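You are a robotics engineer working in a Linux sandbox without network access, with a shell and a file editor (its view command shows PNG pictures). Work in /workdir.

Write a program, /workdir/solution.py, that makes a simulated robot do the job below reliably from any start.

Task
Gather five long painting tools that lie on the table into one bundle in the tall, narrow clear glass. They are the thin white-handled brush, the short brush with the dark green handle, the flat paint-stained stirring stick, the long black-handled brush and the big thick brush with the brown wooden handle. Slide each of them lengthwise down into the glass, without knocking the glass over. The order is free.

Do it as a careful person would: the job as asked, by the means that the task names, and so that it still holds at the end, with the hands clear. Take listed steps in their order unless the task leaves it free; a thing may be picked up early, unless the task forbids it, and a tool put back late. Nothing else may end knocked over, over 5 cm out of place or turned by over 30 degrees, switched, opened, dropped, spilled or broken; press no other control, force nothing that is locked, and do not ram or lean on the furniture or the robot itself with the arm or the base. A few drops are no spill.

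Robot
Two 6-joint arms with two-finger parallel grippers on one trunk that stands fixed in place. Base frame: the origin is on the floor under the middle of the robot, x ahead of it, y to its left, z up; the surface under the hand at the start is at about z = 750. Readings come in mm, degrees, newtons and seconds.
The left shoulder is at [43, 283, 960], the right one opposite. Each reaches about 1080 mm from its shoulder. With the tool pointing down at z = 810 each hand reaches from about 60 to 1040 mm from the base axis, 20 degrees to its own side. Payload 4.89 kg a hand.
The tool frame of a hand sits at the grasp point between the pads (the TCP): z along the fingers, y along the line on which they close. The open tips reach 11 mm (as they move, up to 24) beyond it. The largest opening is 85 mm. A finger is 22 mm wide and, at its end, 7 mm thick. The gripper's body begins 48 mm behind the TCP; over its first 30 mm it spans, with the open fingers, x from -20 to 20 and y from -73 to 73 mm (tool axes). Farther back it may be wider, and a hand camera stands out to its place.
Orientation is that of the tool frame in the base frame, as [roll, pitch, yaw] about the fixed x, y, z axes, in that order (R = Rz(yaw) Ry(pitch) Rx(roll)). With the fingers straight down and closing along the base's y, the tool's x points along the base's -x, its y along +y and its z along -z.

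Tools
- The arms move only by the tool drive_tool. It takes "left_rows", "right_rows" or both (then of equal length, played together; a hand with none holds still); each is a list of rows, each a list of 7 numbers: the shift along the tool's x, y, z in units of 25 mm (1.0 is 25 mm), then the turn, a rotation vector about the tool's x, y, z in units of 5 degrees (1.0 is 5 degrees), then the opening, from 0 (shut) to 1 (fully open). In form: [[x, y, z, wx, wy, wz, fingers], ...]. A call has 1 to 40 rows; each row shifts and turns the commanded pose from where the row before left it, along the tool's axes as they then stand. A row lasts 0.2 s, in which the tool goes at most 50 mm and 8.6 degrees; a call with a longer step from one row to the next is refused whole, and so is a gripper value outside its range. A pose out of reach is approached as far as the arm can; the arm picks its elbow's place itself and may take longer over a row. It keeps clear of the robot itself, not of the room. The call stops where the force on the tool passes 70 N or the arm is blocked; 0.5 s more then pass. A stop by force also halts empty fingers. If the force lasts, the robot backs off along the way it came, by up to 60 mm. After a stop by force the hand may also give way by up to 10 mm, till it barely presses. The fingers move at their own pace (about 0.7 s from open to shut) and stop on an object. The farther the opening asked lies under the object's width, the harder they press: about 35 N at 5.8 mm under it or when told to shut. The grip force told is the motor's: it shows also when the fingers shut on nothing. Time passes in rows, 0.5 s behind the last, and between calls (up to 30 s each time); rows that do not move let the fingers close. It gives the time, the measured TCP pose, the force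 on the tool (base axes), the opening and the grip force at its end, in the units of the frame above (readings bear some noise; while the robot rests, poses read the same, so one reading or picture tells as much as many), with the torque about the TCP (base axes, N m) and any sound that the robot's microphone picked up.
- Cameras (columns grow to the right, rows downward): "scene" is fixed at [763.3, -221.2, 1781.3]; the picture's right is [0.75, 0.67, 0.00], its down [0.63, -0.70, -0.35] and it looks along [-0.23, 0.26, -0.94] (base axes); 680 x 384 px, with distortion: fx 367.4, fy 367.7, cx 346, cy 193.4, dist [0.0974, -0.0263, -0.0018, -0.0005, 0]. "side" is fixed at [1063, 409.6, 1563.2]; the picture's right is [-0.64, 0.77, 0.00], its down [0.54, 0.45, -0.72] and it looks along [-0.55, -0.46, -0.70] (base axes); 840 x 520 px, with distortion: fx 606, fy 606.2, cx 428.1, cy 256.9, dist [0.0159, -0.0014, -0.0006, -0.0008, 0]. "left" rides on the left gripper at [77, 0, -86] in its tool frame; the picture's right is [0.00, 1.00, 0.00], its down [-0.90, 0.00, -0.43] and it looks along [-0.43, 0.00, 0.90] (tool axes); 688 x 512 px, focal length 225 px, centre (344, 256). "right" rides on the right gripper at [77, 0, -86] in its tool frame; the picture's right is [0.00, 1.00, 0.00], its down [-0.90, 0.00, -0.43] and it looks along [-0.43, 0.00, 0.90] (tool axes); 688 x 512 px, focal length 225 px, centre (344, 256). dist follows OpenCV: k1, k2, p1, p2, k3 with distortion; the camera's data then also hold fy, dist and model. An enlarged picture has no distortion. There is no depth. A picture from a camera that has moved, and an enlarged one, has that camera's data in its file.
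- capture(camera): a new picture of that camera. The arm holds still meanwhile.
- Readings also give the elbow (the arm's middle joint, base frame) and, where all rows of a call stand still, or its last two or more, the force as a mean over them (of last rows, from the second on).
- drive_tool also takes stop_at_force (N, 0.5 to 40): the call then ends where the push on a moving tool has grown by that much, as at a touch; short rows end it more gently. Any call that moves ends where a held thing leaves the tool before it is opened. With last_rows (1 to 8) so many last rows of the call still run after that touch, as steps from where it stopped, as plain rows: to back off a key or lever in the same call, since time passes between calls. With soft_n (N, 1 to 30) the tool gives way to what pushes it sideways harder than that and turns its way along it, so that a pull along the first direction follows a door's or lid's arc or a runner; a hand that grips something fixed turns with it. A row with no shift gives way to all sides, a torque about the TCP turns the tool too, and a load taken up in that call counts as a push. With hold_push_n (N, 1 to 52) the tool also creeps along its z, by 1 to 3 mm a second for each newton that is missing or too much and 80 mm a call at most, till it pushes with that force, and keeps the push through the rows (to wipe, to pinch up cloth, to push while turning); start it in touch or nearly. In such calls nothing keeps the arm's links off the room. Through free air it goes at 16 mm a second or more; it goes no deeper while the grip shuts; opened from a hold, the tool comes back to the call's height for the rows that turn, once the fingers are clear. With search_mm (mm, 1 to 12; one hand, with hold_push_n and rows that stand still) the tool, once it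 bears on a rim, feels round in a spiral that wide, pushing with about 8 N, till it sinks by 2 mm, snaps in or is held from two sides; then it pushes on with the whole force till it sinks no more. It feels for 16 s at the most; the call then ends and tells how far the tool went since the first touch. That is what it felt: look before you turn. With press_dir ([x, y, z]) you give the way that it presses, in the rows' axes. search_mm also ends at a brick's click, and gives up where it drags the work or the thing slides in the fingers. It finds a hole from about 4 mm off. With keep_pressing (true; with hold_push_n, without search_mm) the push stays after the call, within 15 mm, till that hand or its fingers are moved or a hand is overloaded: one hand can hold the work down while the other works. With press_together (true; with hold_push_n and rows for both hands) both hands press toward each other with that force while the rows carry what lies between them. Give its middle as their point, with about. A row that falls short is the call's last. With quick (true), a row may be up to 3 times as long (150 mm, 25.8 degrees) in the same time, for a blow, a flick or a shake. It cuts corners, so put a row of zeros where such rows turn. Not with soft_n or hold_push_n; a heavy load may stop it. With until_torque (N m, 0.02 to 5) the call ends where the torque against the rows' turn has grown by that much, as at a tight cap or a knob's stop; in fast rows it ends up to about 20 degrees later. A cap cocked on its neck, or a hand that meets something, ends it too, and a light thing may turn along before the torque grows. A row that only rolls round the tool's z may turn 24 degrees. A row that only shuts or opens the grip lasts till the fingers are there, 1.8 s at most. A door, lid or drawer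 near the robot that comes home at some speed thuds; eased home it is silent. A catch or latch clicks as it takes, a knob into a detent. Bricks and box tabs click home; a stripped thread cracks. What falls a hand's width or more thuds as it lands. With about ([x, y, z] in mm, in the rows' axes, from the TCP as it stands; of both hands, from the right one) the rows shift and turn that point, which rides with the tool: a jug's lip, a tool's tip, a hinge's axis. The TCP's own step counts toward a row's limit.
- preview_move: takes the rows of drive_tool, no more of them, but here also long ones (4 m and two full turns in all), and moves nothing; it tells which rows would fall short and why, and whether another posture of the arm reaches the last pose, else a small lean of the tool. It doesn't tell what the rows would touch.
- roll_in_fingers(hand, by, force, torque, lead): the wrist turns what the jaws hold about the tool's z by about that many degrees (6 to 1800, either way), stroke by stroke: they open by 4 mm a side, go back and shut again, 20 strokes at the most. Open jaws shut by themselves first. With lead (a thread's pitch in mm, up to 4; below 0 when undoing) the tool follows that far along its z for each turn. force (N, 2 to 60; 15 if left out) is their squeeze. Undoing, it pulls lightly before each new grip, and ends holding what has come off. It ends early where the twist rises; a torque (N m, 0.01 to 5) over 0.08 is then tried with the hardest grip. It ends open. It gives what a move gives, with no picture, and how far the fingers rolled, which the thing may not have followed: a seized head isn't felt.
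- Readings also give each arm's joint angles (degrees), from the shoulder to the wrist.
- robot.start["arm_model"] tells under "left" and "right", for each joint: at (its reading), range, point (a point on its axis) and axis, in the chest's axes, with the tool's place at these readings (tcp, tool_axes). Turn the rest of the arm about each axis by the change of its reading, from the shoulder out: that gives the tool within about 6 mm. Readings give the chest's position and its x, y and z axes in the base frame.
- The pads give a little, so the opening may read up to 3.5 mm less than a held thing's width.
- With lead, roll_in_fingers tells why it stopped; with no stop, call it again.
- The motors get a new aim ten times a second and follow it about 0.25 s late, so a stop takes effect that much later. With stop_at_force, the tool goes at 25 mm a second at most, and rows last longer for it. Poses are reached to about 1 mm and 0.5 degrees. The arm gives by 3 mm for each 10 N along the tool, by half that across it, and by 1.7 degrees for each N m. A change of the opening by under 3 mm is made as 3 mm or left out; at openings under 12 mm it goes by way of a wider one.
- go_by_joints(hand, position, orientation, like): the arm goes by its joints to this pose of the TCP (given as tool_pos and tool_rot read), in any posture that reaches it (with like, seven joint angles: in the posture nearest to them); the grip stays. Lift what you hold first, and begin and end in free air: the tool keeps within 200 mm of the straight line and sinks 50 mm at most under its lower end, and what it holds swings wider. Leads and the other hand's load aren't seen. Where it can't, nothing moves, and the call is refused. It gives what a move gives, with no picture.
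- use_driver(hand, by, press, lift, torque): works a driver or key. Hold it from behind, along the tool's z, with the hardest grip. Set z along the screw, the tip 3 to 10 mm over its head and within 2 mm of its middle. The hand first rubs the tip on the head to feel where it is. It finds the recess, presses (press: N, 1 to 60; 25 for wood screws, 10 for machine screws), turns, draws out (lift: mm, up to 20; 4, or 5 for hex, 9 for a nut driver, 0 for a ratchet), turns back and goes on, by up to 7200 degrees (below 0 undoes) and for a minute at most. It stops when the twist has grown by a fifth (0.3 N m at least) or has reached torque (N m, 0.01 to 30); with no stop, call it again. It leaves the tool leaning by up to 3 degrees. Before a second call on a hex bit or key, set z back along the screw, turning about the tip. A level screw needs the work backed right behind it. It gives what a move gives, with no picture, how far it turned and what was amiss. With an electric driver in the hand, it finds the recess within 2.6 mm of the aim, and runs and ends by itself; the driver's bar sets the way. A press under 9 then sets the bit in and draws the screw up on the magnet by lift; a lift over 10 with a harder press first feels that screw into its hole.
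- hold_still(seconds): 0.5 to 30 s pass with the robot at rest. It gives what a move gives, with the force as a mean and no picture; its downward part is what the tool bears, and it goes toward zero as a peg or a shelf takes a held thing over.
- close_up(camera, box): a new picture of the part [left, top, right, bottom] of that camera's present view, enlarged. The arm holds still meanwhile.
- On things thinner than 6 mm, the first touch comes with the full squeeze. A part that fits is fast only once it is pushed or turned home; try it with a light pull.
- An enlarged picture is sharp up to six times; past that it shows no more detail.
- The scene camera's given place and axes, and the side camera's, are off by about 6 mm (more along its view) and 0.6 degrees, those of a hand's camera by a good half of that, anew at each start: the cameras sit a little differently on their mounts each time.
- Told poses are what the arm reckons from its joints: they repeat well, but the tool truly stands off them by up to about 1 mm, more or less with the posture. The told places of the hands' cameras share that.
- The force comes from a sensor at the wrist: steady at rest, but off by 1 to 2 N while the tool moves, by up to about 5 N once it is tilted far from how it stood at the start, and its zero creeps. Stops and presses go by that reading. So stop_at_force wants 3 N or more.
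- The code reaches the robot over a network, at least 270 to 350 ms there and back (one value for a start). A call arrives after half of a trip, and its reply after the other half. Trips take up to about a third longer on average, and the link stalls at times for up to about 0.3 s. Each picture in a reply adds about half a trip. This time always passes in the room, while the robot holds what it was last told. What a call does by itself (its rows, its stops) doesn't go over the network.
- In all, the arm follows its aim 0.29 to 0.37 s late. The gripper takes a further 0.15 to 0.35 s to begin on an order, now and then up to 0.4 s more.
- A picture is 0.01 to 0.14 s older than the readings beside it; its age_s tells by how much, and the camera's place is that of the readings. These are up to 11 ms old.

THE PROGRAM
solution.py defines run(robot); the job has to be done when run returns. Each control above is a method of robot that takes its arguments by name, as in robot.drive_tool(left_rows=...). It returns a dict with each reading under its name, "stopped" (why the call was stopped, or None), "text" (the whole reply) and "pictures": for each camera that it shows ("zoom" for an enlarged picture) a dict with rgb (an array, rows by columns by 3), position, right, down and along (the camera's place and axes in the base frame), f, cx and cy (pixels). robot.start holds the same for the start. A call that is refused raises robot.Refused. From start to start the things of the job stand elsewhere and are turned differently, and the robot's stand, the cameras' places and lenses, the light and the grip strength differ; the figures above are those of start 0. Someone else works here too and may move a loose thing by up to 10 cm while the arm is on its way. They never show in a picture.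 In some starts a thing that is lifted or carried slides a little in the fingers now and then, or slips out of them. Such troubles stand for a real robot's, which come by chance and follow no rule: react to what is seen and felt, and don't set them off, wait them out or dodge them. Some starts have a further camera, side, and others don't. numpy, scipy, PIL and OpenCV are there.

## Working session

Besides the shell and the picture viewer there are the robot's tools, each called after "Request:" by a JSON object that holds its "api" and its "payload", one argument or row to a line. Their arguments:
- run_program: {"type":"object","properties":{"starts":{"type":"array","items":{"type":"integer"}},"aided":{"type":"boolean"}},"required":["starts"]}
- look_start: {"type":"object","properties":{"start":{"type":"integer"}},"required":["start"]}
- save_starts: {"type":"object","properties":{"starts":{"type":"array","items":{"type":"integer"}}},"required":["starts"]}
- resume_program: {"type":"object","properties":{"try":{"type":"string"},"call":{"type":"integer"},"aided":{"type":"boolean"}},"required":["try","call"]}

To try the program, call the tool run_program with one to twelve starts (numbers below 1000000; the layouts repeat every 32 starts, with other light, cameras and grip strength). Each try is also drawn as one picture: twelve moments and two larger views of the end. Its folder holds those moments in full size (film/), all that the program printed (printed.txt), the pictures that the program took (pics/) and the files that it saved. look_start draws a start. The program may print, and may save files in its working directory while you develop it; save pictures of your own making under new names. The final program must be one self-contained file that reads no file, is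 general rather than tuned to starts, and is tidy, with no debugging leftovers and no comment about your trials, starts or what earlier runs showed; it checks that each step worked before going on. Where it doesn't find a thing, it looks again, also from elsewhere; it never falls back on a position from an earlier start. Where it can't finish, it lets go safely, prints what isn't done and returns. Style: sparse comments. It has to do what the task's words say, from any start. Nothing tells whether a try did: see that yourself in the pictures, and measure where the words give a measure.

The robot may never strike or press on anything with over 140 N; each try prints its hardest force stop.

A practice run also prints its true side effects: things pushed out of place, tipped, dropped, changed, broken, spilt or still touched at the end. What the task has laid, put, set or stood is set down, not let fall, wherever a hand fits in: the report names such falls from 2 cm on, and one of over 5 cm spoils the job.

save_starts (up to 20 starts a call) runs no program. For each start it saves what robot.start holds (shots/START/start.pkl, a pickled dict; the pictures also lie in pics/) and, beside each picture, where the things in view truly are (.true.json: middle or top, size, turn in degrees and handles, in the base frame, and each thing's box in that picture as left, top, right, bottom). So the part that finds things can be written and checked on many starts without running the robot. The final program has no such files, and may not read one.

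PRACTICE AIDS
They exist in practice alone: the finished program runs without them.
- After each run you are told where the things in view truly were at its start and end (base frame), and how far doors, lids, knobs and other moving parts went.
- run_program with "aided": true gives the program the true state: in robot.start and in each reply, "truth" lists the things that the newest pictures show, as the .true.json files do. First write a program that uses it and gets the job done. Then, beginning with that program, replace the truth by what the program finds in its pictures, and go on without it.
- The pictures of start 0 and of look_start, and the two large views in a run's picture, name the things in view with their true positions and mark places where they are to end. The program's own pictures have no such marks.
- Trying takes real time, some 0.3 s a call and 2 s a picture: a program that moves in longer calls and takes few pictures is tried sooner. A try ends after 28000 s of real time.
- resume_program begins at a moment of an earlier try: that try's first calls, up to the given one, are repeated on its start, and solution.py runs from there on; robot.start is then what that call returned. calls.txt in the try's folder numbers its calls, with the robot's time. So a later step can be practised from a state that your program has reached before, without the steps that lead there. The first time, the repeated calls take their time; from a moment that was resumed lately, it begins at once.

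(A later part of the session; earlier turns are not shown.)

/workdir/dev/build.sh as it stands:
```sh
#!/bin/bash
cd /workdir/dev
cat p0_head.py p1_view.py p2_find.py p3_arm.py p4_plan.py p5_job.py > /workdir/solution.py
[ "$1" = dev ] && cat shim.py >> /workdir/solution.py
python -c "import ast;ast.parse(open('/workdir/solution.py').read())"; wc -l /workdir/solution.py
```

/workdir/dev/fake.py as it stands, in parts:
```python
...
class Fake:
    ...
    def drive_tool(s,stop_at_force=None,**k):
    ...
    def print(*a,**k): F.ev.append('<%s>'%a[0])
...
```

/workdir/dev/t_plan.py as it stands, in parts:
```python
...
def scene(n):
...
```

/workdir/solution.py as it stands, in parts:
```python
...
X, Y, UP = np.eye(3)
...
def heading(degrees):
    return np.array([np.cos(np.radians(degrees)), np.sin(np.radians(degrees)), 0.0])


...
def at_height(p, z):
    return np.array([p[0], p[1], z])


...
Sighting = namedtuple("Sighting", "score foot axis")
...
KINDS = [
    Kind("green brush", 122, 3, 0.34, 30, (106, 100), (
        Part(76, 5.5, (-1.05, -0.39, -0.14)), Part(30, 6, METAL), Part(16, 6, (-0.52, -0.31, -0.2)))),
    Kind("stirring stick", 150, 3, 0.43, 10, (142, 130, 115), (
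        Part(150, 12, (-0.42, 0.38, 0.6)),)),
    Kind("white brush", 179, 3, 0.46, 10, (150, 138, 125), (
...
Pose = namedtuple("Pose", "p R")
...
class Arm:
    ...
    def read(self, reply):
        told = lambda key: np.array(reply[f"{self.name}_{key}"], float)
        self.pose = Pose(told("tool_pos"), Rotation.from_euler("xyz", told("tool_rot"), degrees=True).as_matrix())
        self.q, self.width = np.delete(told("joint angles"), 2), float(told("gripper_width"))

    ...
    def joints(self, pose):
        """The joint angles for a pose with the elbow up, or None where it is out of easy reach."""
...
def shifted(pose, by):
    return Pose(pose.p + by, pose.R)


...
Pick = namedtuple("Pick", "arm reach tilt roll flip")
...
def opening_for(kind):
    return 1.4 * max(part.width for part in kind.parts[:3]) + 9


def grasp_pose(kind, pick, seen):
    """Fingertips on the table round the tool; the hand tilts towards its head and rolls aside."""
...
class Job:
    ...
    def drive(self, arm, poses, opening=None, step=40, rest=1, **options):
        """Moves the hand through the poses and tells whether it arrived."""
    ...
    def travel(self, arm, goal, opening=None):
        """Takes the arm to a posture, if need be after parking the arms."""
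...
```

Request:
{"api": "run_program", "payload": {
  "starts": [87,88,103,108],
  "aided": true
}}

```text
start 87: the program ran to its end; ended at 652 s after 196 calls; force stops 0; side effects: none; picture: runs/012_start87/film.png
truly, at the start (base frame, mm): white brush middle [680.0, -176.0, 753.0], turned -21.0 degrees; tall glass middle [589.0, 257.0, 825.0], turned -165.0 degrees; green brush middle [670.0, -203.0, 753.0], turned -13.0 degrees; stirring stick middle [574.0, 407.0, 752.0], turned -23.0 degrees; art brush middle [277.0, 339.0, 755.0], turned -123.0 degrees; big wooden brush middle [637.0, 2.0, 756.0], turned -179.0 degrees; orange paint pump middle [894.0, 275.0, 988.0], slid to -0.0 (shut 0.0, open 13.0); folded kitchen paper middle [388.0, -174.0, 762.0], its own corners [[428.0, -328.0, 751.0], [452.0, -54.0, 750.0], [314.0, -23.0, 750.0], [327.0, -289.0, 750.0]], 100% lying open; used kitchen paper middle [558.0, -277.0, 751.0], its own corners [[448.0, -338.0, 750.0], [653.0, -395.0, 750.0], [669.0, -195.0, 758.0], [481.0, -128.0, 750.0]], 100% lying open; orange paint bottle middle [880.0, 275.0, 851.0], turned 90.0 degrees; green paint pump middle [924.0, 140.0, 988.0], slid to -0.0 (shut 0.0, open 13.0); masking tape middle [780.0, 470.0, 762.0], turned 90.0 degrees
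truly, at the end (base frame, mm): white brush middle [595.0, 262.0, 851.0], turned 39.0 degrees; tall glass middle [589.0, 257.0, 825.0], turned -165.0 degrees; green brush middle [601.0, 260.0, 824.0], turned 23.0 degrees; stirring stick middle [595.0, 266.0, 837.0], turned -148.0 degrees; art brush middle [604.0, 257.0, 871.0], turned 36.0 degrees; big wooden brush middle [595.0, 261.0, 885.0], turned 35.0 degrees; painted paper cushion middle [479.0, -617.0, 785.0]
truly, parts that move: orange paint pump slides from 0 (shut) to 13 (open) mm: -0 at the start, -0 to -0 on the way, -0 at the end; green paint pump slides from 0 (shut) to 13 (open) mm: -0 at the start, -0 to -0 on the way, -0 at the end; yellow paint pump slides from 0 (shut) to 13 (open) mm: -0 at the start, -0 to -0 on the way, -0 at the end; red paint pump slides from 0 (shut) to 13 (open) mm: -0 at the start, -0 to -0 on the way, -0 at the end
Trying again: the fingers missed the stirring stick.
All five tools stand in the glass.

start 88: the program ran to its end; ended at 721 s after 229 calls; force stops 1, the hardest at 70 N; side effects: none; picture: runs/012_start88/film.png
truly, at the start (base frame, mm): white brush middle [730.0, -126.0, 753.0], turned -21.0 degrees; tall glass middle [624.0, 37.0, 825.0], turned 125.0 degrees; green brush middle [720.0, -153.0, 753.0], turned -13.0 degrees; stirring stick middle [693.0, 428.0, 752.0], turned 81.0 degrees; art brush middle [339.0, 300.0, 755.0], turned 152.0 degrees; big wooden brush middle [538.0, 107.0, 756.0], turned -95.0 degrees; folded kitchen paper middle [438.0, -124.0, 762.0], its own corners [[478.0, -278.0, 751.0], [502.0, -4.0, 750.0], [364.0, 27.0, 750.0], [377.0, -239.0, 750.0]], 100% lying open; used kitchen paper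 middle [608.0, -227.0, 751.0], its own corners [[498.0, -288.0, 750.0], [703.0, -345.0, 750.0], [719.0, -145.0, 758.0], [531.0, -78.0, 750.0]], 100% lying open; pleated white paper middle [317.0, -107.0, 756.0], its own corners [[341.0, -168.0, 750.0], [349.0, -80.0, 750.0], [295.0, -28.0, 750.0], [288.0, -146.0, 752.0]], 87% lying open
truly, at the end (base frame, mm): white brush middle [629.0, 27.0, 849.0], turned -9.0 degrees; tall glass middle [624.0, 37.0, 825.0], turned 125.0 degrees; green brush middle [626.0, 47.0, 824.0], turned 83.0 degrees; stirring stick middle [632.0, 37.0, 837.0], turned -166.0 degrees; art brush middle [636.0, 33.0, 873.0], turned -2.0 degrees; big wooden brush middle [630.0, 35.0, 886.0], turned -18.0 degrees; foam paint roller middle [330.0, -577.0, 815.0], turned 92.0 degrees; painted paper cushion middle [529.0, -567.0, 785.0]; roller head middle [330.0, -640.0, 827.0], turned to -1.6 degrees (shut 0.0, open 360.0)
truly, parts that move: orange paint pump slides from 0 (shut) to 13 (open) mm: -0 at the start, -0 to -0 on the way, -0 at the end; green paint pump slides from 0 (shut) to 13 (open) mm: -0 at the start, -0 to -0 on the way, -0 at the end; yellow paint pump slides from 0 (shut) to 13 (open) mm: -0 at the start, -0 to -0 on the way, -0 at the end; red paint pump slides from 0 (shut) to 13 (open) mm: -0 at the start, -0 to -0 on the way, -0 at the end; roller head turns from 0 (shut) to 360 (open) degrees: -1.6 at the start, -1.6 to -1.6 on the way, -1.6 at the end
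Trying again: the fingers missed the stirring stick.
Trying again: the white brush slipped out of the fingers.
All five tools stand in the glass.

start 103: the program ran to its end; ended at 554 s after 164 calls; force stops 0; side effects: none; picture: runs/012_start103/film.png
truly, at the start (base frame, mm): white brush middle [730.0, -226.0, 753.0], turned -21.0 degrees; tall glass middle [572.0, -129.0, 825.0], turned 172.0 degrees; green brush middle [720.0, -253.0, 753.0], turned -13.0 degrees; stirring stick middle [544.0, 30.0, 752.0], turned -122.0 degrees; art brush middle [378.0, 105.0, 755.0], turned -49.0 degrees; big wooden brush middle [734.0, -6.0, 756.0], turned 85.0 degrees; folded kitchen paper middle [438.0, -224.0, 762.0], its own corners [[478.0, -378.0, 751.0], [502.0, -104.0, 750.0], [364.0, -73.0, 750.0], [377.0, -339.0, 750.0]], 100% lying open; orange paint pump middle [944.0, 225.0, 988.0], slid to -0.0 (shut 0.0, open 13.0); used kitchen paper middle [608.0, -327.0, 751.0], its own corners [[498.0, -388.0, 750.0], [703.0, -445.0, 750.0], [719.0, -245.0, 758.0], [531.0, -178.0, 750.0]], 100% lying open
truly, at the end (base frame, mm): white brush middle [579.0, -128.0, 850.0], turned 17.0 degrees; tall glass middle [572.0, -129.0, 825.0], turned 173.0 degrees; green brush middle [579.0, -123.0, 823.0], turned 49.0 degrees; stirring stick middle [580.0, -131.0, 837.0], turned -166.0 degrees; art brush middle [582.0, -134.0, 872.0], turned 7.0 degrees; big wooden brush middle [581.0, -120.0, 886.0], turned 1.0 degrees
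truly, parts that move: orange paint pump slides from 0 (shut) to 13 (open) mm: -0 at the start, -0 to -0 on the way, -0 at the end; green paint pump slides from 0 (shut) to 13 (open) mm: -0 at the start, -0 to -0 on the way, -0 at the end; yellow paint pump slides from 0 (shut) to 13 (open) mm: -0 at the start, -0 to -0 on the way, -0 at the end; red paint pump slides from 0 (shut) to 13 (open) mm: -0 at the start, -0 to -0 on the way, -0 at the end
All five tools stand in the glass.

start 108: the program ran to its end; ended at 431 s after 138 calls; force stops 0; side effects: none; picture: runs/012_start108/film.png
truly, at the start (base frame, mm): white brush middle [730.0, -176.0, 753.0], turned -21.0 degrees; tall glass middle [809.0, 25.0, 825.0], turned 14.0 degrees; green brush middle [720.0, -203.0, 753.0], turned -13.0 degrees; stirring stick middle [667.0, 334.0, 752.0], turned -18.0 degrees; art brush middle [416.0, 276.0, 755.0], turned 6.0 degrees; big wooden brush middle [595.0, 5.0, 756.0], turned 117.0 degrees; folded kitchen paper middle [438.0, -174.0, 762.0], its own corners [[478.0, -328.0, 751.0], [502.0, -54.0, 750.0], [364.0, -23.0, 750.0], [377.0, -289.0, 750.0]], 100% lying open; used kitchen paper middle [608.0, -277.0, 751.0], its own corners [[498.0, -338.0, 750.0], [703.0, -395.0, 750.0], [719.0, -195.0, 758.0], [531.0, -128.0, 750.0]], 100% lying open; pleated white paper middle [317.0, -157.0, 756.0], its own corners [[341.0, -218.0, 750.0], [349.0, -130.0, 750.0], [295.0, -78.0, 750.0], [288.0, -196.0, 752.0]], 87% lying open
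truly, at the end (base frame, mm): white brush middle [817.0, 23.0, 851.0], turned 9.0 degrees; tall glass middle [809.0, 25.0, 825.0], turned 14.0 degrees; green brush middle [820.0, 27.0, 823.0], turned 19.0 degrees; stirring stick middle [818.0, 26.0, 837.0], turned 5.0 degrees; art brush middle [821.0, 37.0, 873.0], turned 21.0 degrees; big wooden brush middle [816.0, 26.0, 885.0], turned 2.0 degrees; foam paint roller middle [330.0, -627.0, 815.0], turned 92.0 degrees
truly, parts that move: orange paint pump slides from 0 (shut) to 13 (open) mm: -0 at the start, -0 to -0 on the way, -0 at the end; green paint pump slides from 0 (shut) to 13 (open) mm: -0 at the start, -0 to -0 on the way, -0 at the end; yellow paint pump slides from 0 (shut) to 13 (open) mm: -0 at the start, -0 to -0 on the way, -0 at the end; red paint pump slides from 0 (shut) to 13 (open) mm: -0 at the start, -0 to -0 on the way, -0 at the end
All five tools stand in the glass.
```

```bash
cd /workdir/runs; cat /tmp/ff_q.txt | sort -n | cut -c1-220; grep -n "TROUBLE\|NOT ARRIVED\|plan \|70" 012_start88/log.txt | grep -v "drive\|close_up\|find_\|HELD\|STAND" | cut -c1-220
```

```text
0 OK t340 pics47 zmax1252 cpu20 gre:r f37 sti:r f19 whi:r f10 bla:r f9 big:r f9 
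1 OK t338 pics47 zmax1279 cpu21 gre:r f37 sti:r f16 whi:r f10 bla:r f9 big:r f9 
2 OK t369 pics47 zmax1218 cpu27 gre:r f43 sti:r f19 whi:r f10 bla:l f9 big:l f9 
3 OK t356 pics47 zmax1324 cpu19 gre:r f37 sti:l f19 whi:r f10 bla:l f9 big:r f9 
4 OK t351 pics47 zmax1185 cpu39 gre:r f37 sti:l f19 whi:r f10 bla:r f9 big:r f9 
5 OK t342 pics47 zmax1219 cpu39 gre:r f43 sti:r f19 whi:r f10 bla:l f9 big:l f9 
6 OK t341 pics47 zmax1279 cpu39 gre:r f37 sti:r f16 whi:r f10 bla:r f9 big:l f9 
7 OK t375 pics47 zmax1279 cpu51 gre:r f37 sti:r f16 whi:r f10 bla:r f9 big:l f9 
8 OK t329 pics47 zmax1201 cpu36 gre:r f37 sti:r f19 whi:r f10 bla:r f9 big:r f9 
9 OK t329 pics47 zmax1253 cpu34 gre:r f37 sti:r f19 whi:r f10 bla:r f9 big:r f9 
10 OK t327 pics47 zmax1255 cpu34 gre:r f37 sti:r f19 whi:r f10 bla:r f9 big:r f9 
11 OK t326 pics47 zmax1203 cpu36 gre:r f37 sti:r f19 whi:r f10 bla:r f9 big:r f9 
12 OK t337 pics47 zmax1222 cpu36 gre:r f37 sti:l f19 whi:r f10 bla:l f9 big:l f9 
13 OK t345 pics47 zmax1265 cpu36 gre:r f43 sti:r f19 whi:r f10 bla:l f9 big:r f9 
14 OK t340 pics47 zmax1218 cpu176 gre:r f37 sti:r f19 whi:r f10 bla:r f9 big:r f9 
15 OK t360 pics47 zmax1284 cpu215 gre:r f43 sti:l f19 whi:r f10 bla:l f9 big:l f9 
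16 OK t333 pics47 zmax1364 cpu70 gre:r f37 sti:r f19 whi:r f10 bla:l f9 big:l f9 
17 OK t338 pics47 zmax1218 cpu37 gre:r f37 sti:r f19 whi:r f10 bla:r f9 big:r f9 
18 OK t362 pics47 zmax1218 cpu48 gre:r f43 sti:r f19 whi:r f10 bla:r f9 big:r f9 
19 OK t349 pics47 zmax1318 cpu44 gre:r f43 sti:r f19 whi:r f10 bla:r f9 big:r f9 
20 OK t353 pics47 zmax1279 cpu40 gre:r f43 sti:l f19 whi:r f10 bla:r f9 big:r f9 
21 OK t377 pics47 zmax1279 cpu37 gre:r f37 sti:l f16 whi:r f10 bla:l f9 big:l f9 
22 OK t361 pics47 zmax1172 cpu37 gre:r f37 sti:l f19 whi:r f10 bla:l f9 big:l f9 
23 OK t433 pics52 zmax1279 cpu40 gre:r f37 sti:l f16 whi:r f10 laid bla bla:l f9 big:l f9 
24 OK t404 pics52 zmax1195 cpu43 gre:r f43 sti:l f19 whi:r f10 laid bla bla:l f9 big:l f9 
25 OK t319 pics47 zmax1323 cpu30 gre:r f43 sti:r f19 whi:r f10 bla:r f9 big:r f9 
26 OK t349 pics47 zmax1257 cpu35 gre:r f37 sti:r f19 whi:r f10 bla:l f9 big:l f9 
27 OK t348 pics47 zmax1360 cpu41 gre:r f43 sti:l f19 whi:r f10 bla:r f9 big:l f30 
28 OK t347 pics47 zmax1293 cpu138 gre:r f37 sti:l f19 whi:r f10 bla:r f9 big:r f9 
29 OK t353 pics47 zmax1218 cpu132 gre:r f43 sti:l f19 whi:r f10 bla:l f9 big:l f9 
30 OK t330 pics47 zmax1273 cpu36 gre:r f37 sti:r f13 whi:r f10 bla:r f9 big:r f9 
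31 OK t362 pics47 zmax1246 cpu35 gre:r f37 sti:r f19 whi:r f10 bla:l f9 big:l f9 
32: 18   28.9 plan green brush cost 5.4 ('right', 106, 20, 0, 1) None
93: 52  142.8 plan stirring stick cost 2.7 ('left', 142, 10, 0, 1) None
108: 62  202.3 TROUBLE the fingers missed the stirring stick
126: 74  215.5 plan stirring stick cost 2.9 ('left', 142, 10, 0, 1) None
143: 86  284.2       TRUE stirring stick [747.0, 471.0, 770.0] yaw 83.0 tilt 0 [768.0, 772.0]
153: 91  303.9       TRUE stirring stick [607.0, 38.0, 995.0] yaw 149.0 tilt 90 [920.0, 1070.0]
172: 99  321.3 plan white brush cost 1.5 ('right', 150, 10, 0, 1) None
192:111  353.9 TROUBLE the white brush slipped out of the fingers
209:123  368.1 plan white brush cost 1.7 ('right', 150, 10, 0, 1) None
256:147  470.0 plan black brush cost 11.2 ('left', 95, 0, 0, 1) Sighting(score=1.0, foot=array([737.8, 145.2, 755. ]), axis=array([-0.5,  0.9,  0. ]))
294:170  538.8 plan black brush cost 0.0 ('left', 175, 10, 0, 1) None
341:194  604.5 plan big wooden brush cost 10.6 ('left', 212, 30, 1, 1) None
373:211  661.7       TRUE big wooden brush [607.0, 41.0, 994.0] yaw -115.0 tilt 90 [870.0, 1118.0]
```

```bash
cd /workdir/runs; grep -n -i "force\|block" 012_start88/log.txt | grep -v "touch" | cut -c1-260 | head -40; sed -n 93,145p 012_start88/log.txt | cut -c1-200
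```

```text
43: 26   87.8     drive r 13 [761.9, -162.7, 776.2] w 17.1 F [-0.6, 1.3, 0.1] stopped in row 13 (right hand): the force on the tool changed by as much as was asked; the commanded pose now lies on the row's line, as far along as the tool got ["stopped in row 13
138: 83  278.8     drive l 13 [739.0, 413.8, 775.5] w 25.8 F [-0.7, -0.7, 0.7] stopped in row 13 (left hand): the force on the tool changed by as much as was asked; the commanded pose now lies on the row's line, as far along as the tool got ["stopped in row 13
183:107  346.8     drive r 13 [780.8, -143.5, 775.3] w 17.9 F [-0.4, 0.5, 0.5] stopped in row 13 (right hand): the force on the tool changed by as much as was asked; the commanded pose now lies on the row's line, as far along as the tool got ["stopped in row 1
220:131  425.4     drive r 13 [793.3, -155.8, 775.3] w 18.6 F [-0.3, 0.3, -0.2] stopped in row 13 (right hand): the force on the tool changed by as much as was asked; the commanded pose now lies on the row's line, as far along as the tool got ["stopped in row 
268:156  504.7     drive l 13 [355.7, 291.5, 774.2] w 20.1 F [-0.6, -0.3, 0.7] stopped in row 12 (left hand): the force on the tool changed by as much as was asked; the commanded pose now lies on the row's line, as far along as the tool got ["stopped in row 12
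271:158  507.4     drive l 5 [355.8, 291.4, 774.3] w 7.6 F [-0.8, -0.4, 0.2] stopped in row 2 (left hand): the force on the tool passed its limit at 70 N (the readings are from after the stop); the commanded pose is now the measured one ['stops so far: 1, the 
286:166  531.0     drive l 13 [690.5, 227.6, 774.2] w 7.6 F [-1.0, -0.1, 0.7] stopped in row 13 (left hand): the force on the tool changed by as much as was asked; the commanded pose now lies on the row's line, as far along as the tool got ['stops so far: 1, t
304:177  555.1     drive l 13 [653.9, 292.4, 775.9] w 19.4 F [-1.4, -0.5, 0.9] stopped in row 12 (left hand): the force on the tool changed by as much as was asked; the commanded pose now lies on the row's line, as far along as the tool got ['stops so far: 1, 
353:202  631.8     drive l 13 [525.5, 19.3, 779.6] w 28.9 F [-0.6, -0.7, -0.3] stopped in row 13 (left hand): the force on the tool changed by as much as was asked; the commanded pose now lies on the row's line, as far along as the tool got ['stops so far: 1, 
 52  142.8 plan stirring stick cost 2.7 ('left', 142, 10, 0, 1) None
 53  182.8     drive r 25 [453.9, -40.4, 1231.1] w 17.9 F [0.0, -2.8, 1.7]  
 54  185.8     drive l 10 [702.3, 487.8, 1057.8] w 25.5 F [-0.8, -0.6, 0.8]  
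 55  185.8     close_up {'camera': 'right', 'box': [236, 0, 472, 176]}
 55  185.8 find_rim [624.7  37.1 900. ]
 56  189.2     drive l 8 [702.6, 488.4, 877.9] w 25.5 F [-0.7, -0.4, 0.7]  
 57  189.2     close_up {'camera': 'right', 'box': [236, 1, 471, 176]}
 57  189.2 find_rim [624.7  37.1 900. ]
 58  189.2     close_up {'camera': 'left', 'box': [217, 91, 466, 276]}
 58  189.2 look_again stirring stick 0.54 c=[693.9 427.9 753. ] az 80.6 el 0.0 d [-0.2  0.9  0. ]
 59  195.3     drive l 16 [702.9, 489.3, 792.9] w 25.5 F [0.1, -0.1, 0.8]  
 59  195.3       TRUE stirring stick [747.0, 471.0, 752.0] yaw 83.0 tilt 0 [750.0, 754.0]
 60  198.8     drive l 13 [703.2, 489.5, 775.6] w 25.5 F [-0.6, -0.9, 3.5]  
 61  199.9     drive l 1 [703.1, 489.5, 775.5] w 25.5 F [-0.4, -0.6, 3.6]  
 62  202.3     drive l 5 [703.1, 489.5, 775.6] w 0.0 F [-0.8, -0.1, 1.3]  
 62  202.3 TROUBLE the fingers missed the stirring stick
 63  204.4     drive l 4 [703.0, 489.6, 776.0] w 16.0 F [-1.1, 0.0, 2.1]  
 64  206.5     drive l 6 [702.1, 488.3, 960.7] w 16.0 F [-0.6, -0.5, 0.4]  
 65  209.5     drive l 10 [588.7, 276.3, 1214.2] w 16.0 F [-0.6, -0.4, 0.3]  
 66  215.5     drive r 25 [590.7, -136.3, 1214.9] w 17.9 F [0.2, 0.0, -0.8]  
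 67  215.5     close_up {'camera': 'left', 'box': [117, 0, 346, 170]}
 68  215.5     close_up {'camera': 'left', 'box': [117, 110, 346, 280]}
 69  215.5     close_up {'camera': 'left', 'box': [342, 0, 571, 170]}
 70  215.5     close_up {'camera': 'left', 'box': [342, 110, 571, 280]}
 71  215.5     close_up {'camera': 'right', 'box': [117, 0, 346, 170]}
 72  215.5     close_up {'camera': 'right', 'box': [117, 110, 346, 280]}
 73  215.5     close_up {'camera': 'right', 'box': [342, 0, 571, 170]}
 74  215.5     close_up {'camera': 'right', 'box': [342, 110, 571, 280]}
 74  215.5 find_rim [623.9  37.  900. ]
 74  215.5 find_lying white brush 0.73 c=[ 730.6 -126.9  753. ] az -20.9 el 0.0
 74  215.5 find_lying big wooden brush 0.48 c=[538.4 106.9 756. ] az -95.1 el 0.0
 74  215.5 find_lying black brush 0.67 c=[340.3 300.1 755. ] az 152.2 el 0.0
 74  215.5 find_lying stirring stick 0.54 c=[747.5 469.5 753. ] az -97.5 el -0.0
 74  215.5 plan stirring stick cost 2.9 ('left', 142, 10, 0, 1) None
 75  255.4     drive r 25 [454.6, -39.6, 1231.5] w 17.9 F [0.4, -2.7, 1.9]  
 76  264.7     drive l 40 [738.5, 409.5, 1056.9] w 25.8 F [-0.2, -0.7, 0.0]  
 77  265.8     drive l 1 [738.4, 409.8, 1056.7] w 25.8 F [-0.3, -1.0, -0.7]  
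 78  265.8     close_up {'camera': 'right', 'box': [237, 0, 472, 175]}
 78  265.8 find_rim [624.4  37.5 900. ]
 79  269.2     drive l 7 [738.7, 411.1, 876.2] w 25.8 F [-0.4, -0.6, -0.9]  
 80  269.2     close_up {'camera': 'right', 'box': [236, 0, 473, 175]}
 80  269.2 find_rim [624.4  37.5 900. ]
 81  269.2     close_up {'camera': 'left', 'box': [220, 95, 469, 280]}
 81  269.2 look_again stirring stick 0.53 c=[748.2 471.9 753. ] az -97.8 el -0.0 d [1.1 2.4 0. ]
 82  275.3     drive l 16 [739.5, 413.5, 790.8] w 25.8 F [-0.8, -0.5, -0.1]  
 83  278.8     drive l 13 [739.0, 413.8, 775.5] w 25.8 F [-0.7, -0.7, 0.7] stopped in row 13 (left hand): the force on the tool changed by as much as was asked; the commanded pose now lies on the row'
 83  278.8 drive NOT ARRIVED [-1.   1.7  2.5]
 84  279.9     drive l 1 [739.0, 413.7, 775.4] w 25.8 F [-1.6, -0.5, 4.3]  
 85  282.7     drive l 5 [739.2, 413.6, 775.9] w 12.2 F [-1.4, -0.6, 4.4]  
 86  284.2     drive l 3 [739.2, 413.6, 793.9] w 12.2 F [-0.6, -0.6, -0.7]  
 86  284.2       TRUE stirring stick [747.0, 471.0, 770.0] yaw 83.0 tilt 0 [768.0, 772.0]
 87  286.1     drive l 5 [739.2, 413.4, 875.5] w 12.2 F [-0.6, -0.1, -1.4]  
 87  286.1       TRUE stirring stick [747.0, 471.0, 852.0] yaw 82.0 tilt 0 [850.0, 854.0]
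```

View /workdir/runs/012_start88/film.png

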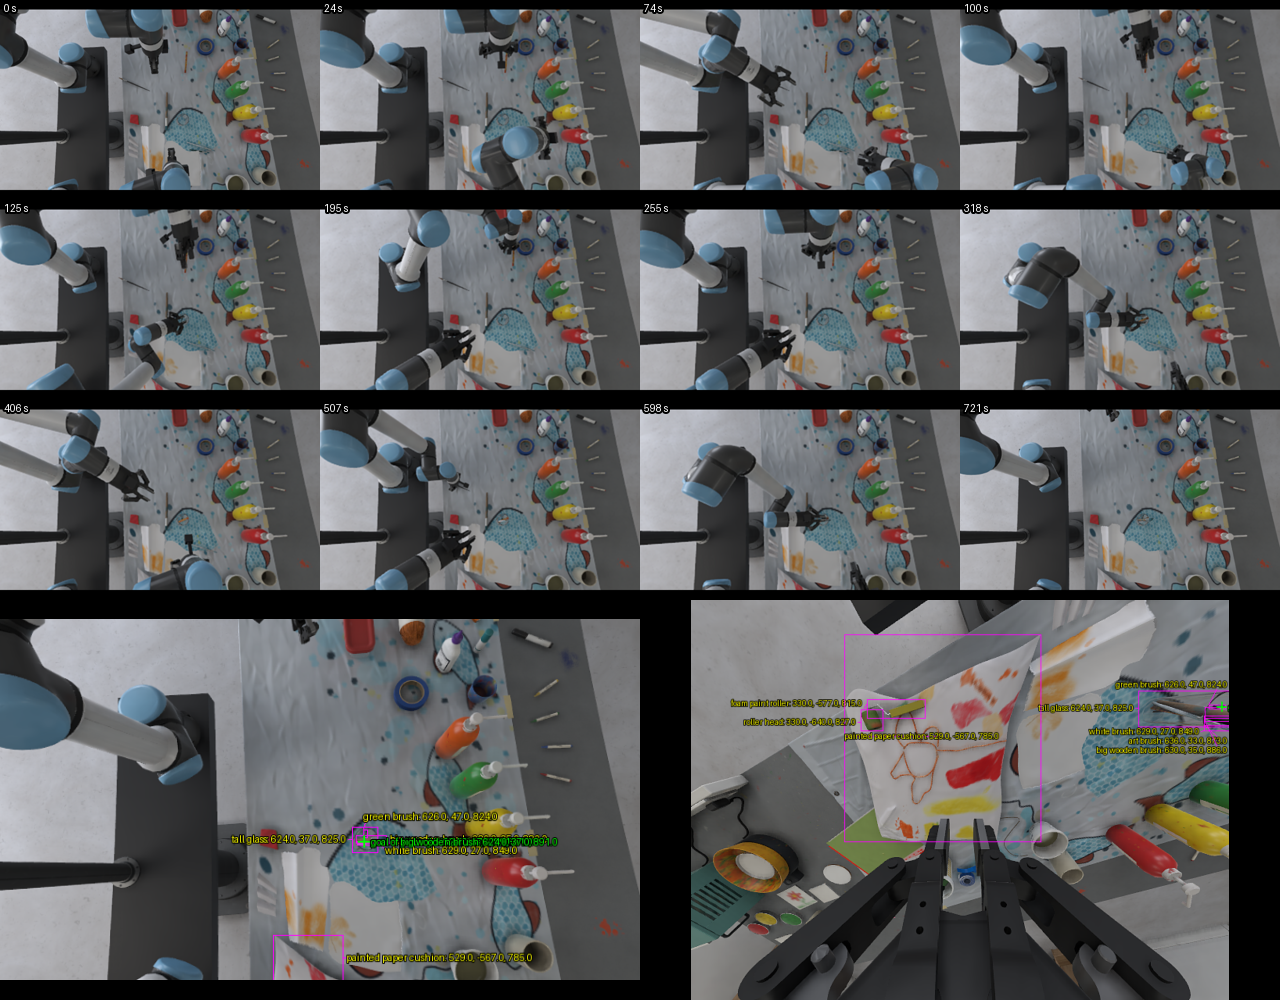

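```bash
cd /workdir/runs; sed -n 264,292p 012_start88/log.txt | cut -c1-130; echo; for d in 010_* 012_*; do echo $d; grep -B2 -E "drive . 5 .* w (0\.|[1-9]\.|1[0-4]\.)[0-9] " $d/log.txt | grep -E "drive . (1|5) .*, 7[678][0-9]\.[0-9]\] w" | sed -E 's/.*drive . ([0-9]+) \[.*, (7[0-9.]+)\] w ([0-9.]+) F \[.*, (-?[0-9.]+)\](.{0,12}).*/\1:z\2 w\3 Fz\4\5/' | tr '\n' '|'; echo; done
```

```text
153  495.3 find_rim [624.6  37.2 900. ]
154  495.3     close_up {'camera': 'left', 'box': [228, 110, 458, 282]}
154  495.3 look_again black brush 0.51 c=[341.6 300.  755. ] az 151.6 el 0.0 d [ 0.9 -1.2  0. ]
155  501.5     drive l 16 [356.0, 291.5, 787.8] w 20.1 F [-0.5, -0.8, 0.2]  
156  504.7     drive l 13 [355.7, 291.5, 774.2] w 20.1 F [-0.6, -0.3, 0.7] stopped in row 12 (left hand): the force on the tool ch
156  504.7 drive NOT ARRIVED [-1.3 -0.2  2.7]
157  505.9     drive l 1 [355.7, 291.6, 774.1] w 20.1 F [-1.6, 0.3, 6.7]  
158  507.4     drive l 5 [355.8, 291.4, 774.3] w 7.6 F [-0.8, -0.4, 0.2] stopped in row 2 (left hand): the force on the tool passe
159  508.9     drive l 3 [355.7, 291.6, 793.8] w 7.6 F [-0.9, -0.4, 0.0]  ['stops so far: 1, the hardest at 70 N']
159  508.9       TRUE art brush [339.0, 300.0, 774.0] yaw 152.0 tilt 0 [769.0, 779.0]
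160  510.9     drive l 5 [356.4, 291.6, 874.3] w 7.6 F [-1.3, -0.5, -0.1]  ['stops so far: 1, the hardest at 70 N']
160  510.9       TRUE art brush [339.0, 301.0, 855.0] yaw 152.0 tilt 1 [849.0, 861.0]
161  518.5     drive l 31 [689.4, 228.6, 1054.5] w 7.6 F [-0.7, -0.5, -0.3]  ['stops so far: 1, the hardest at 70 N']
161  518.5       TRUE art brush [680.0, 246.0, 1036.0] yaw 120.0 tilt 1 [1030.0, 1041.0]
162  518.5     close_up {'camera': 'right', 'box': [239, 5, 471, 177]}
162  518.5 find_rim [624.6  37.2 900. ]
163  522.1     drive l 8 [689.8, 227.6, 875.1] w 7.6 F [-0.7, -1.3, 0.3]  ['stops so far: 1, the hardest at 70 N']
163  522.1       TRUE art brush [680.0, 244.0, 856.0] yaw 120.0 tilt 1 [851.0, 862.0]
164  522.1     close_up {'camera': 'right', 'box': [239, 5, 471, 177]}
164  522.1 find_rim [624.6  37.2 900. ]
165  527.6     drive l 16 [690.3, 227.5, 789.9] w 7.6 F [-0.6, -1.0, 0.3]  ['stops so far: 1, the hardest at 70 N']
165  527.6       TRUE art brush [680.0, 244.0, 771.0] yaw 120.0 tilt 1 [765.0, 776.0]
166  531.0     drive l 13 [690.5, 227.6, 774.2] w 7.6 F [-1.0, -0.1, 0.7] stopped in row 13 (left hand): the force on the tool cha
166  531.0       TRUE art brush [681.0, 244.0, 755.0] yaw 120.0 tilt 1 [750.0, 761.0]
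166  531.0 drive NOT ARRIVED [0.2 0.1 2.7]
167  532.2     drive l 1 [690.5, 227.6, 774.2] w 7.6 F [-1.2, -0.3, 2.8]  ['stops so far: 1, the hardest at 70 N']
168  534.7     drive l 6 [690.6, 227.6, 774.1] w 18.6 F [-1.3, -0.7, 4.7]  ['stops so far: 1, the hardest at 70 N']
168  534.7       TRUE art brush [681.0, 244.0, 755.0] yaw 120.0 tilt 0 [750.0, 760.0]
169  536.9     drive l 6 [690.1, 227.5, 874.4] w 19.4 F [-0.9, -0.4, 0.1]  ['stops so far: 1, the hardest at 70 N']

010_start33
1:z776.9 w18.1 Fz3.0  |5:z776.9 w5.9 Fz6.2  |1:z775.2 w26.5 Fz2.8  |5:z775.6 w11.9 Fz5.9  |1:z775.2 w25.9 Fz2.8  |5:z775.6 w11.9 Fz5.1  |1:z775.8 w18.1 Fz5.1  |5:z775.8 w5.7 Fz4.6  |1:z776.0 w18.9 Fz2.6  |5:z776.0 w8.4 Fz4.6  |1:z776.4 w28.9 Fz3.2  |5:z777.0 w13.5 Fz5.2  |
010_start36
1:z776.5 w17.3 Fz2.7  |5:z776.3 w6.1 Fz4.3  |1:z775.5 w26.5 Fz2.2  |5:z775.9 w11.9 Fz4.4  |1:z775.3 w25.8 Fz2.0  |5:z775.4 w0.0 Fz3.6  |1:z776.0 w25.8 Fz2.4  |5:z776.5 w11.9 Fz5.6  |1:z775.6 w18.0 Fz3.1  |5:z775.6 w5.4 Fz4.9  |1:z775.6 w18.7 Fz3.1  |5:z775.7 w8.2 Fz5.6  |1:z779.4 w28.9 Fz1.9  |5:z778.2 w11.6 Fz0.5  |
010_start45
1:z777.0 w17.1 Fz2.9  |5:z777.0 w5.9 Fz5.1  |1:z776.0 w26.0 Fz2.6  |5:z776.4 w12.1 Fz5.3  |1:z776.4 w18.9 Fz3.2  |5:z776.3 w5.6 Fz5.9  |1:z776.2 w18.9 Fz3.2  |5:z776.2 w8.1 Fz5.4  |1:z777.6 w28.8 Fz4.1  |5:z777.4 w12.4 Fz2.9  |
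010_start50
1:z776.5 w17.5 Fz2.8  |5:z776.5 w6.0 Fz4.2  |1:z775.5 w26.0 Fz2.8  |5:z776.0 w12.0 Fz5.0  |1:z775.9 w18.8 Fz3.1  |5:z775.9 w5.5 Fz4.3  |1:z776.0 w18.8 Fz3.2  |5:z776.0 w8.0 Fz5.1  |1:z778.7 w29.2 Fz2.5  |5:z778.0 w12.5 Fz0.8  |
010_start55
1:z776.9 w17.5 Fz3.0  |5:z776.8 w6.1 Fz5.6  |1:z776.4 w25.5 Fz3.8  |5:z776.8 w12.2 Fz5.0  |1:z776.1 w17.9 Fz3.2  |5:z776.1 w5.7 Fz5.4  |1:z778.6 w18.6 Fz3.1  |5:z777.7 w7.2 Fz1.4  |1:z778.5 w18.6 Fz3.3  |5:z777.5 w6.5 Fz1.6  |1:z778.7 w20.1 Fz3.4  |5:z777.4 w7.2 Fz3.1  |1:z778.8 w18.6 Fz3.4  |5:z777.6 w6.5 Fz0.9  |
010_start59
1:z776.7 w17.6 Fz3.9  |5:z776.6 w5.9 Fz5.8  |1:z775.3 w25.9 Fz3.3  |5:z775.7 w11.9 Fz6.1  |1:z775.9 w18.1 Fz4.8  |5:z775.9 w5.7 Fz5.6  |1:z775.8 w18.9 Fz5.6  |5:z775.8 w7.6 Fz3.8  |1:z773.6 w28.9 Fz0.8  |5:z774.3 w13.5 Fz2.2  |
012_start103
1:z776.6 w17.2 Fz4.0  |5:z776.7 w6.0 Fz3.7  |1:z776.3 w26.0 Fz2.1  |5:z776.7 w12.0 Fz5.1  |1:z776.6 w19.2 Fz5.0  |5:z776.7 w6.4 Fz4.8  |1:z776.8 w19.2 Fz3.2  |5:z776.8 w7.6 Fz5.4  |1:z776.2 w28.8 Fz3.4  |5:z776.7 w13.6 Fz5.2  |
012_start108
1:z776.4 w17.3 Fz3.4  |5:z776.4 w6.0 Fz6.1  |1:z775.2 w25.9 Fz3.6  |5:z775.6 w12.0 Fz6.0  |1:z775.9 w18.0 Fz2.6  |5:z775.8 w5.5 Fz4.2  |1:z775.3 w19.9 Fz3.9  |5:z775.4 w7.9 Fz6.4  |1:z775.5 w29.3 Fz2.8  |5:z776.1 w13.7 Fz6.3  |
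012_start87
1:z776.5 w16.8 Fz1.4  |5:z776.5 w5.9 Fz3.5  |1:z776.8 w25.9 Fz2.6  |5:z776.6 w0.0 Fz6.4  |1:z775.9 w25.9 Fz2.7  |5:z776.3 w11.9 Fz5.9  |1:z775.9 w17.8 Fz2.4  |5:z775.5 w5.6 Fz3.8  |1:z776.4 w19.6 Fz5.0  |5:z776.4 w7.7 Fz5.3  |1:z775.9 w18.9 Fz4.1  |5:z775.9 w8.0 Fz4.1  |1:z775.9 w28.7 Fz2.8  |5:z776.5 w13.6 Fz6.0  |
012_start88
1:z776.1 w17.1 Fz1.8  |5:z776.1 w6.1 Fz3.5  |1:z775.5 w25.5 Fz3.6  |5:z775.6 w0.0 Fz1.3  |1:z775.4 w25.8 Fz4.3  |5:z775.9 w12.2 Fz4.4  |1:z775.2 w17.9 Fz4.0  |5:z775.2 w5.7 Fz3.5  |1:z775.2 w18.6 Fz1.9  |5:z775.5 w5.7 Fz3.3  |1:z774.1 w20.1 Fz6.7  |5:z774.3 w7.6 Fz0.2 stopped in |1:z775.9 w19.4 Fz2.6  ['stops so|5:z776.0 w8.0 Fz3.6  ['stops so|1:z779.6 w28.9 Fz1.8  ['stops so|5:z779.4 w12.2 Fz0.9  ['stops so|
```

```bash
cd /workdir/runs; ls 008_start0 009_start0 | head -30; grep -h -A4 "stopped in" 009_start0/log.txt | cut -c1-150 | head -50; grep -n -A14 "def touch_down" ../dev/old/*.py | cut -c1-170 | head -60
```

```text
008_start0:
calls.txt
film
film.png
log.txt
pics
printed.txt
solution.py

009_start0:
calls.txt
film
film.png
pics
printed.txt
solution.py
../dev/old/p5_job.py:180:    def touch_down(self, arm, pose):
../dev/old/p5_job.py-181-        self.drive(arm, [shifted(pose, LOOK_HEIGHT * UP), shifted(pose, 18 * UP)], rest=0)
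../dev/old/p5_job.py-182-        self.drive(arm, [shifted(pose, -3 * UP)], step=1.5, rest=0, stop_at_force=3)
../dev/old/p5_job.py-183-        self.drive(arm, [Pose(at_height(pose.p, max(arm.pose.p[2], pose.p[2] - 3) + 0.7), pose.R)])
../dev/old/p5_job.py-184-
../dev/old/p5_job.py-185-    def take(self, kind, plan):
../dev/old/p5_job.py-186-        scene, pick, arm = self.scene, plan.pick, plan.pick.arm
../dev/old/p5_job.py-187-        self.approach(arm, grasp_pose(kind, pick, plan.seen), opening_for(kind))
../dev/old/p5_job.py-188-        seen = self.look_again(arm, kind, plan.seen)
../dev/old/p5_job.py-189-        if seen is None:
../dev/old/p5_job.py-190-            del scene.lying[kind]
../dev/old/p5_job.py-191-            raise Trouble(f"the {kind.name} is no longer in its place")
../dev/old/p5_job.py-192-        scene.lying[kind] = seen
../dev/old/p5_job.py-193-        if np.linalg.norm(seen.foot - plan.seen.foot) > 8 and (
../dev/old/p5_job.py-194-                seen.axis @ plan.seen.axis < 0.99 or np.linalg.norm(seen.foot - plan.seen.foot) > 25grep: 009_start0/log.txt: No such file or directory
```

```bash
cd /workdir/runs; grep -n "TROUBLE" 008_start0/log.txt | head; grep -h -B1 -A5 "stopped in" 008_start0/log.txt | cut -c1-140 | head -40; cat 009_start0/printed.txt | cut -c1-160 | head -60; tail -45 009_start0/solution.py
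```

```text
46: 27   85.5 TROUBLE the fingers missed the green brush
59: 34  100.2 TROUBLE the green brush is no longer in its place
86: 54  168.8 TROUBLE the green brush is no longer in its place
112: 73  232.3 TROUBLE the green brush is no longer in its place
138: 92  293.6 TROUBLE the green brush is no longer in its place
164:111  354.3 TROUBLE the green brush is no longer in its place
191:131  425.5 TROUBLE the green brush is no longer in its place
217:150  489.2 TROUBLE the green brush is no longer in its place
277:184  589.4 TROUBLE the fingers missed the white brush
295:195  620.0 TROUBLE the white brush slipped out of the fingers
 24   77.8     drive r 4 [763.0, -214.3, 794.4] w 17.3 F [-0.7, 0.1, -0.4]  ["right joints allow a turn about the tool's z of: [150.0, -190.
 25   81.8     drive r 15 [763.0, -214.4, 776.5] w 17.3 F [0.5, 0.0, 0.0] stopped in row 15 (right hand): the force on the tool changed by a
 25   81.8 drive NOT ARRIVED [-0.3 -0.4  2.7]
 26   83.2     drive r 2 [763.0, -214.4, 776.5] w 17.6 F [0.5, -0.3, -0.5]  ["right joints allow a turn about the tool's z of: [150.0, -190.
 27   85.5     drive r 5 [763.8, -214.3, 780.7] w 0.0 F [-0.5, -0.3, 6.8]  ["right joints allow a turn about the tool's z of: [150.0, -190.0
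 27   85.5       TRUE green brush [720.0, -204.0, 753.0] yaw -13.0 tilt 1 [750.0, 756.0]
 27   85.5 TROUBLE the fingers missed the green brush
--
157  517.4     drive l 4 [547.4, 236.8, 793.4] w 25.9 F [-1.5, -0.8, 1.6]  ["left joints allow a turn about the tool's z of: [10.0, -330.0]"
158  521.2     drive l 15 [546.3, 236.7, 776.0] w 25.9 F [-1.5, -0.2, 2.1] stopped in row 15 (left hand): the force on the tool changed by a
158  521.2 drive NOT ARRIVED [ 0.2 -0.7  2.2]
159  522.7     drive l 2 [546.5, 238.0, 776.9] w 25.9 F [-1.4, -0.4, 1.6]  ["left joints allow a turn about the tool's z of: [10.0, -330.0]"
160  525.1     drive l 5 [546.5, 237.9, 776.8] w 12.2 F [-1.3, 0.2, 1.5]  ["left joints allow a turn about the tool's z of: [10.0, -330.0]"]
161  526.6     drive l 3 [546.2, 237.8, 796.4] w 12.2 F [-1.1, -0.5, 1.2]  ["left joints allow a turn about the tool's z of: [10.0, -330.0]"
161  526.6       TRUE stirring stick [605.0, 249.0, 772.0] yaw -169.0 tilt 0 [770.0, 774.0]
--
181  581.1     drive r 4 [791.3, -199.7, 796.5] w 17.9 F [-0.6, -0.1, -1.7]  ["right joints allow a turn about the tool's z of: [150.0, -200
182  585.4     drive r 15 [791.6, -199.8, 776.5] w 17.9 F [-1.1, -0.5, -1.1] stopped in row 15 (right hand): the force on the tool changed b
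182  585.4 drive NOT ARRIVED [ 1.8 -0.5  2.7]
183  586.8     drive r 2 [790.4, -199.5, 777.6] w 17.9 F [-0.2, -0.4, -1.8]  ["right joints allow a turn about the tool's z of: [150.0, -190
184  589.4     drive r 5 [790.8, -200.1, 781.5] w 0.0 F [-0.9, -2.3, 7.6]  ["right joints allow a turn about the tool's z of: [150.0, -190.0
184  589.4       TRUE white brush [731.0, -175.0, 753.0] yaw -21.0 tilt 11 [749.0, 757.0]
184  589.4 TROUBLE the fingers missed the white brush
--
191  610.5     drive r 4 [790.9, -192.2, 794.6] w 17.9 F [-0.3, 0.1, -1.5]  ["right joints allow a turn about the tool's z of: [330.0, -10.0
192  614.6     drive r 15 [790.8, -192.1, 776.6] w 17.9 F [-0.5, 0.0, -0.2] stopped in row 15 (right hand): the force on the tool changed by
192  614.6 drive NOT ARRIVED [-0.4  0.6  2.8]
193  616.0     drive r 2 [791.7, -193.1, 777.1] w 17.9 F [-0.8, -0.5, -1.4]  ["right joints allow a turn about the tool's z of: [330.0, -10.
194  618.4     drive r 5 [791.6, -193.0, 777.0] w 6.4 F [-0.9, -0.5, -1.2]  ["right joints allow a turn about the tool's z of: [330.0, -10.0
195  620.0     drive r 3 [791.7, -192.6, 797.6] w 0.0 F [0.0, -0.8, -1.6]  ["right joints allow a turn about the tool's z of: [330.0, -10.0]
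195  620.0       TRUE white brush [734.0, -172.0, 760.0] yaw -18.0 tilt 41 [750.0, 770.0]
--
215  678.7     drive r 4 [780.6, -188.5, 795.8] w 17.9 F [0.6, 0.2, -2.1]  ["right joints allow a turn about the tool's z of: [150.0, -190.0
216  682.9     drive r 15 [780.2, -188.7, 776.6] w 17.9 F [0.7, -0.2, -0.9] stopped in row 15 (right hand): the force on the tool changed by
216  682.9 drive NOT ARRIVED [-0.3 -0.1  2.8]
217  684.3     drive r 2 [780.6, -188.0, 777.2] w 17.9 F [0.1, -0.3, -1.2]  ["right joints allow a turn about the tool's z of: [150.0, -190.
218  686.8     drive r 5 [780.6, -188.1, 777.2] w 6.4 F [-0.1, -0.3, -1.5]  ["right joints allow a turn about the tool's z of: [150.0, -190.
219  688.4     drive r 3 [781.0, -188.1, 797.7] w 6.4 F [-0.7, 0.0, -1.8]  ["right joints allow a turn about the tool's z of: [150.0, -190.0
219  688.4       TRUE white brush [734.0, -173.0, 773.0] yaw -18.0 tilt 60 [769.0, 778.0]
--
white 154 20 0 z 0.3 0.3 F -0.9 w 6.4 6.4 6.4 [730.0, -177.0, 753.0] 0
white 154 20 2.5 z -0.5 -0.5 F 4.2 w 6.4 6.4 6.4 [730.0, -177.0, 753.0] 0
white 154 10 0 z -0.0 0.2 F -0.5 w 5.8 5.8 5.8 [729.0, -177.0, 753.0] 60
white 154 10 2.5 z -0.2 -0.3 F 3.7 w 5.8 5.8 5.8 [730.0, -176.0, 753.0] 120
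white 140 20 0 z 0.1 0.1 F -1.1 w 6.4 6.4 6.4 [730.0, -176.0, 753.0] 120
white 140 20 2.5 z -0.5 -0.3 F 5.9 w 6.4 6.4 6.4 [729.0, -176.0, 753.0] 120
white 140 30 2.5 z -0.3 -0.3 F 6.4 w 6.4 6.4 6.4 [728.0, -176.0, 753.0] 120
green 106 20 2.5 z -0.3 -0.4 F 5.2 w 6.1 6.1 5.1 [720.0, -204.0, 753.0] 0
green 106 20 0 z -0.4 -0.4 F -1.1 w 6.1 6.1 6.1 [720.0, -204.0, 753.0] 0
green 106 10 2.5 z -0.4 -0.4 F 3.4 w 5.1 5.1 5.1 [720.0, -203.0, 753.0] 60
green 100 20 2.5 z -0.6 -0.3 F 5.4 w 6.1 6.1 6.1 [719.0, -203.0, 753.0] 60
green 106 30 2.5 z -0.3 -0.2 F 5.9 w 5.8 5.8 5.8 [718.0, -203.0, 753.0] 60
green 100 30 2.5 z -0.4 -0.3 F 6.5 w 6.1 6.1 6.1 [717.0, -203.0, 753.0] 60
green 106 10 0 z -0.4 -0.1 F 1.7 w 5.1 5.1 5.1 [717.0, -204.0, 753.0] 0
                if plan.pick is None:
                    return
                self.take(kind, plan)
                if plan.spot:
                    self.lay_down(plan.pick, plan.spot)
                    continue
                self.insert(plan.pick.arm)
                return
            except Trouble as trouble:
                print(f"Trying again: {trouble}.")
                self.recover(plan)
                if kind in self.scene.gathered:
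                    return
                tried += [plan.pick] if plan else []


def run(robot):
    job = Job(robot)
    job.first_survey()
    for kind in KINDS:
        job.gather(kind)
    for arm in job.arms:
        job.travel(arm, PARKED)
    missing = [kind.name for kind in KINDS if kind not in job.scene.gathered]
    print(f"Not in the glass: {', '.join(missing)}." if missing else "All five tools stand in the glass.")


def run(robot):
    np.set_printoptions(precision=1,suppress=True)
    job=Job(robot); arm=job.arms[1]; job.scene.bottles=lambda p:np.full(len(p),500.)
    T={t['name']:t for t in robot.start['truth']}
    first=True
    for ki,s,th,press in [(2,154,20,0),(2,154,20,2.5),(2,154,10,0),(2,154,10,2.5),(2,140,20,0),(2,140,20,2.5),(2,140,30,2.5),(0,106,20,2.5),(0,106,20,0),(0,106,10,2.5),(0,100,20,2.5),(0,106,30,2.5),(0,100,30,2.5),(0,106,10,0)]:
        k=KINDS[ki]; t=T[k.name]; b=heading(t['yaw']); seen=Sighting(1,np.array(t['centre'])-b*k.length/2,b)
        pose=grasp_pose(k,Pick(arm,s,th,0,1),seen)
        if first: job.travel(arm,arm.joints(shifted(pose,100*UP)),opening_for(k)); first=False
        job.drive(arm,[shifted(pose,15*UP),shifted(pose,3*UP)],opening=opening_for(k),rest=0)
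        job.drive(arm,[shifted(pose,-press*UP-.3*UP)],step=1.5,rest=0); z0=arm.pose.p[2]-pose.p[2]
        r=robot.drive_tool(right_rows=[[0,0,0,0,0,0,0]]*4); arm.opening=0; arm.read(r); w0=arm.width; z1=arm.pose.p[2]-pose.p[2]; F=r['right_ft_force'][2]
        job.drive(arm,[shifted(pose,15*UP)],step=8,rest=0); w1=arm.width
        job.drive(arm,[shifted(pose,15*UP+30*b),shifted(pose,15*UP)],step=30,rest=0); w2=arm.width
        job.drive(arm,[pose],step=8,rest=0); job.drive(arm,[],opening=opening_for(k),rest=3)
        job.drive(arm,[shifted(pose,15*UP)],rest=0)
        T.update({t['name']:t for t in robot.close_up(camera='scene',box=[150,150,450,320])['truth']})
        print(k.name[:5],s,th,press,'z %.1f %.1f F %.1f w'%(z0,z1,F),w0,w1,w2,T[k.name]['centre'],T[k.name]['tilt'])
```

```bash
cd /workdir/dev && ./build.sh && cat >> /workdir/solution.py <<'E'


def run(robot):
    job=Job(robot); arm=job.arms[0]; job.scene.bottles=lambda x,y:0*x+500
    T={t['name']:t for t in robot.start['truth']}
    first=True; k=KINDS[3]
    for s,th,press,guard in [(95,0,1.5,0),(95,0,2.5,0),(95,0,1.5,15),(95,0,2.5,15),(95,0,2.5,40),(95,0,.5,15),(95,10,1.5,15),(95,10,2.5,15),(95,10,2.5,8),(95,-10,2.5,15),(95,20,2.5,15),(95,20,2.5,8),(110,0,2,0),(110,0,2,0),(110,10,3,0),(110,10,3,15),(110,10,1,8),(110,5,2.5,15)]:
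        t=T['art brush']; b=heading(t['yaw']); seen=Sighting(1,np.array(t['centre'])-b*k.length/2,b)
        pose=grasp_pose(k,Pick(arm,s,th,0,1),seen)
        if first: job.travel(arm,arm.joints(shifted(pose,100*UP)),opening_for(k)); first=False
        job.drive(arm,[shifted(pose,15*UP),shifted(pose,5*UP)],opening=opening_for(k),rest=0)
        job.drive(arm,[shifted(pose,-3*UP)],step=1.5,rest=0,stop_at_force=3)
        job.drive(arm,[Pose(at_height(pose.p,arm.pose.p[2]-press),pose.R)],rest=0); z0=arm.pose.p[2]-pose.p[2]
        r=robot.drive_tool(left_rows=[[0,0,0.002 if guard else 0,0,0,0,0]]*5,**({'stop_at_force':guard} if guard else {})); arm.opening=0; arm.read(r); w0=arm.width; z1=arm.pose.p[2]-pose.p[2]; F=r['left_ft_force'][2]
        if r['stopped']: arm.aim=arm.pose
        job.drive(arm,[],opening=opening_for(k),rest=4)
        job.drive(arm,[shifted(pose,15*UP)],rest=0)
        print(s,th,press,guard,'z %.1f %.1f F %.1f w'%(z0,z1,F),w0,(r['stopped'] or '')[:90])
E
```

```text
1127 /workdir/solution.py
```

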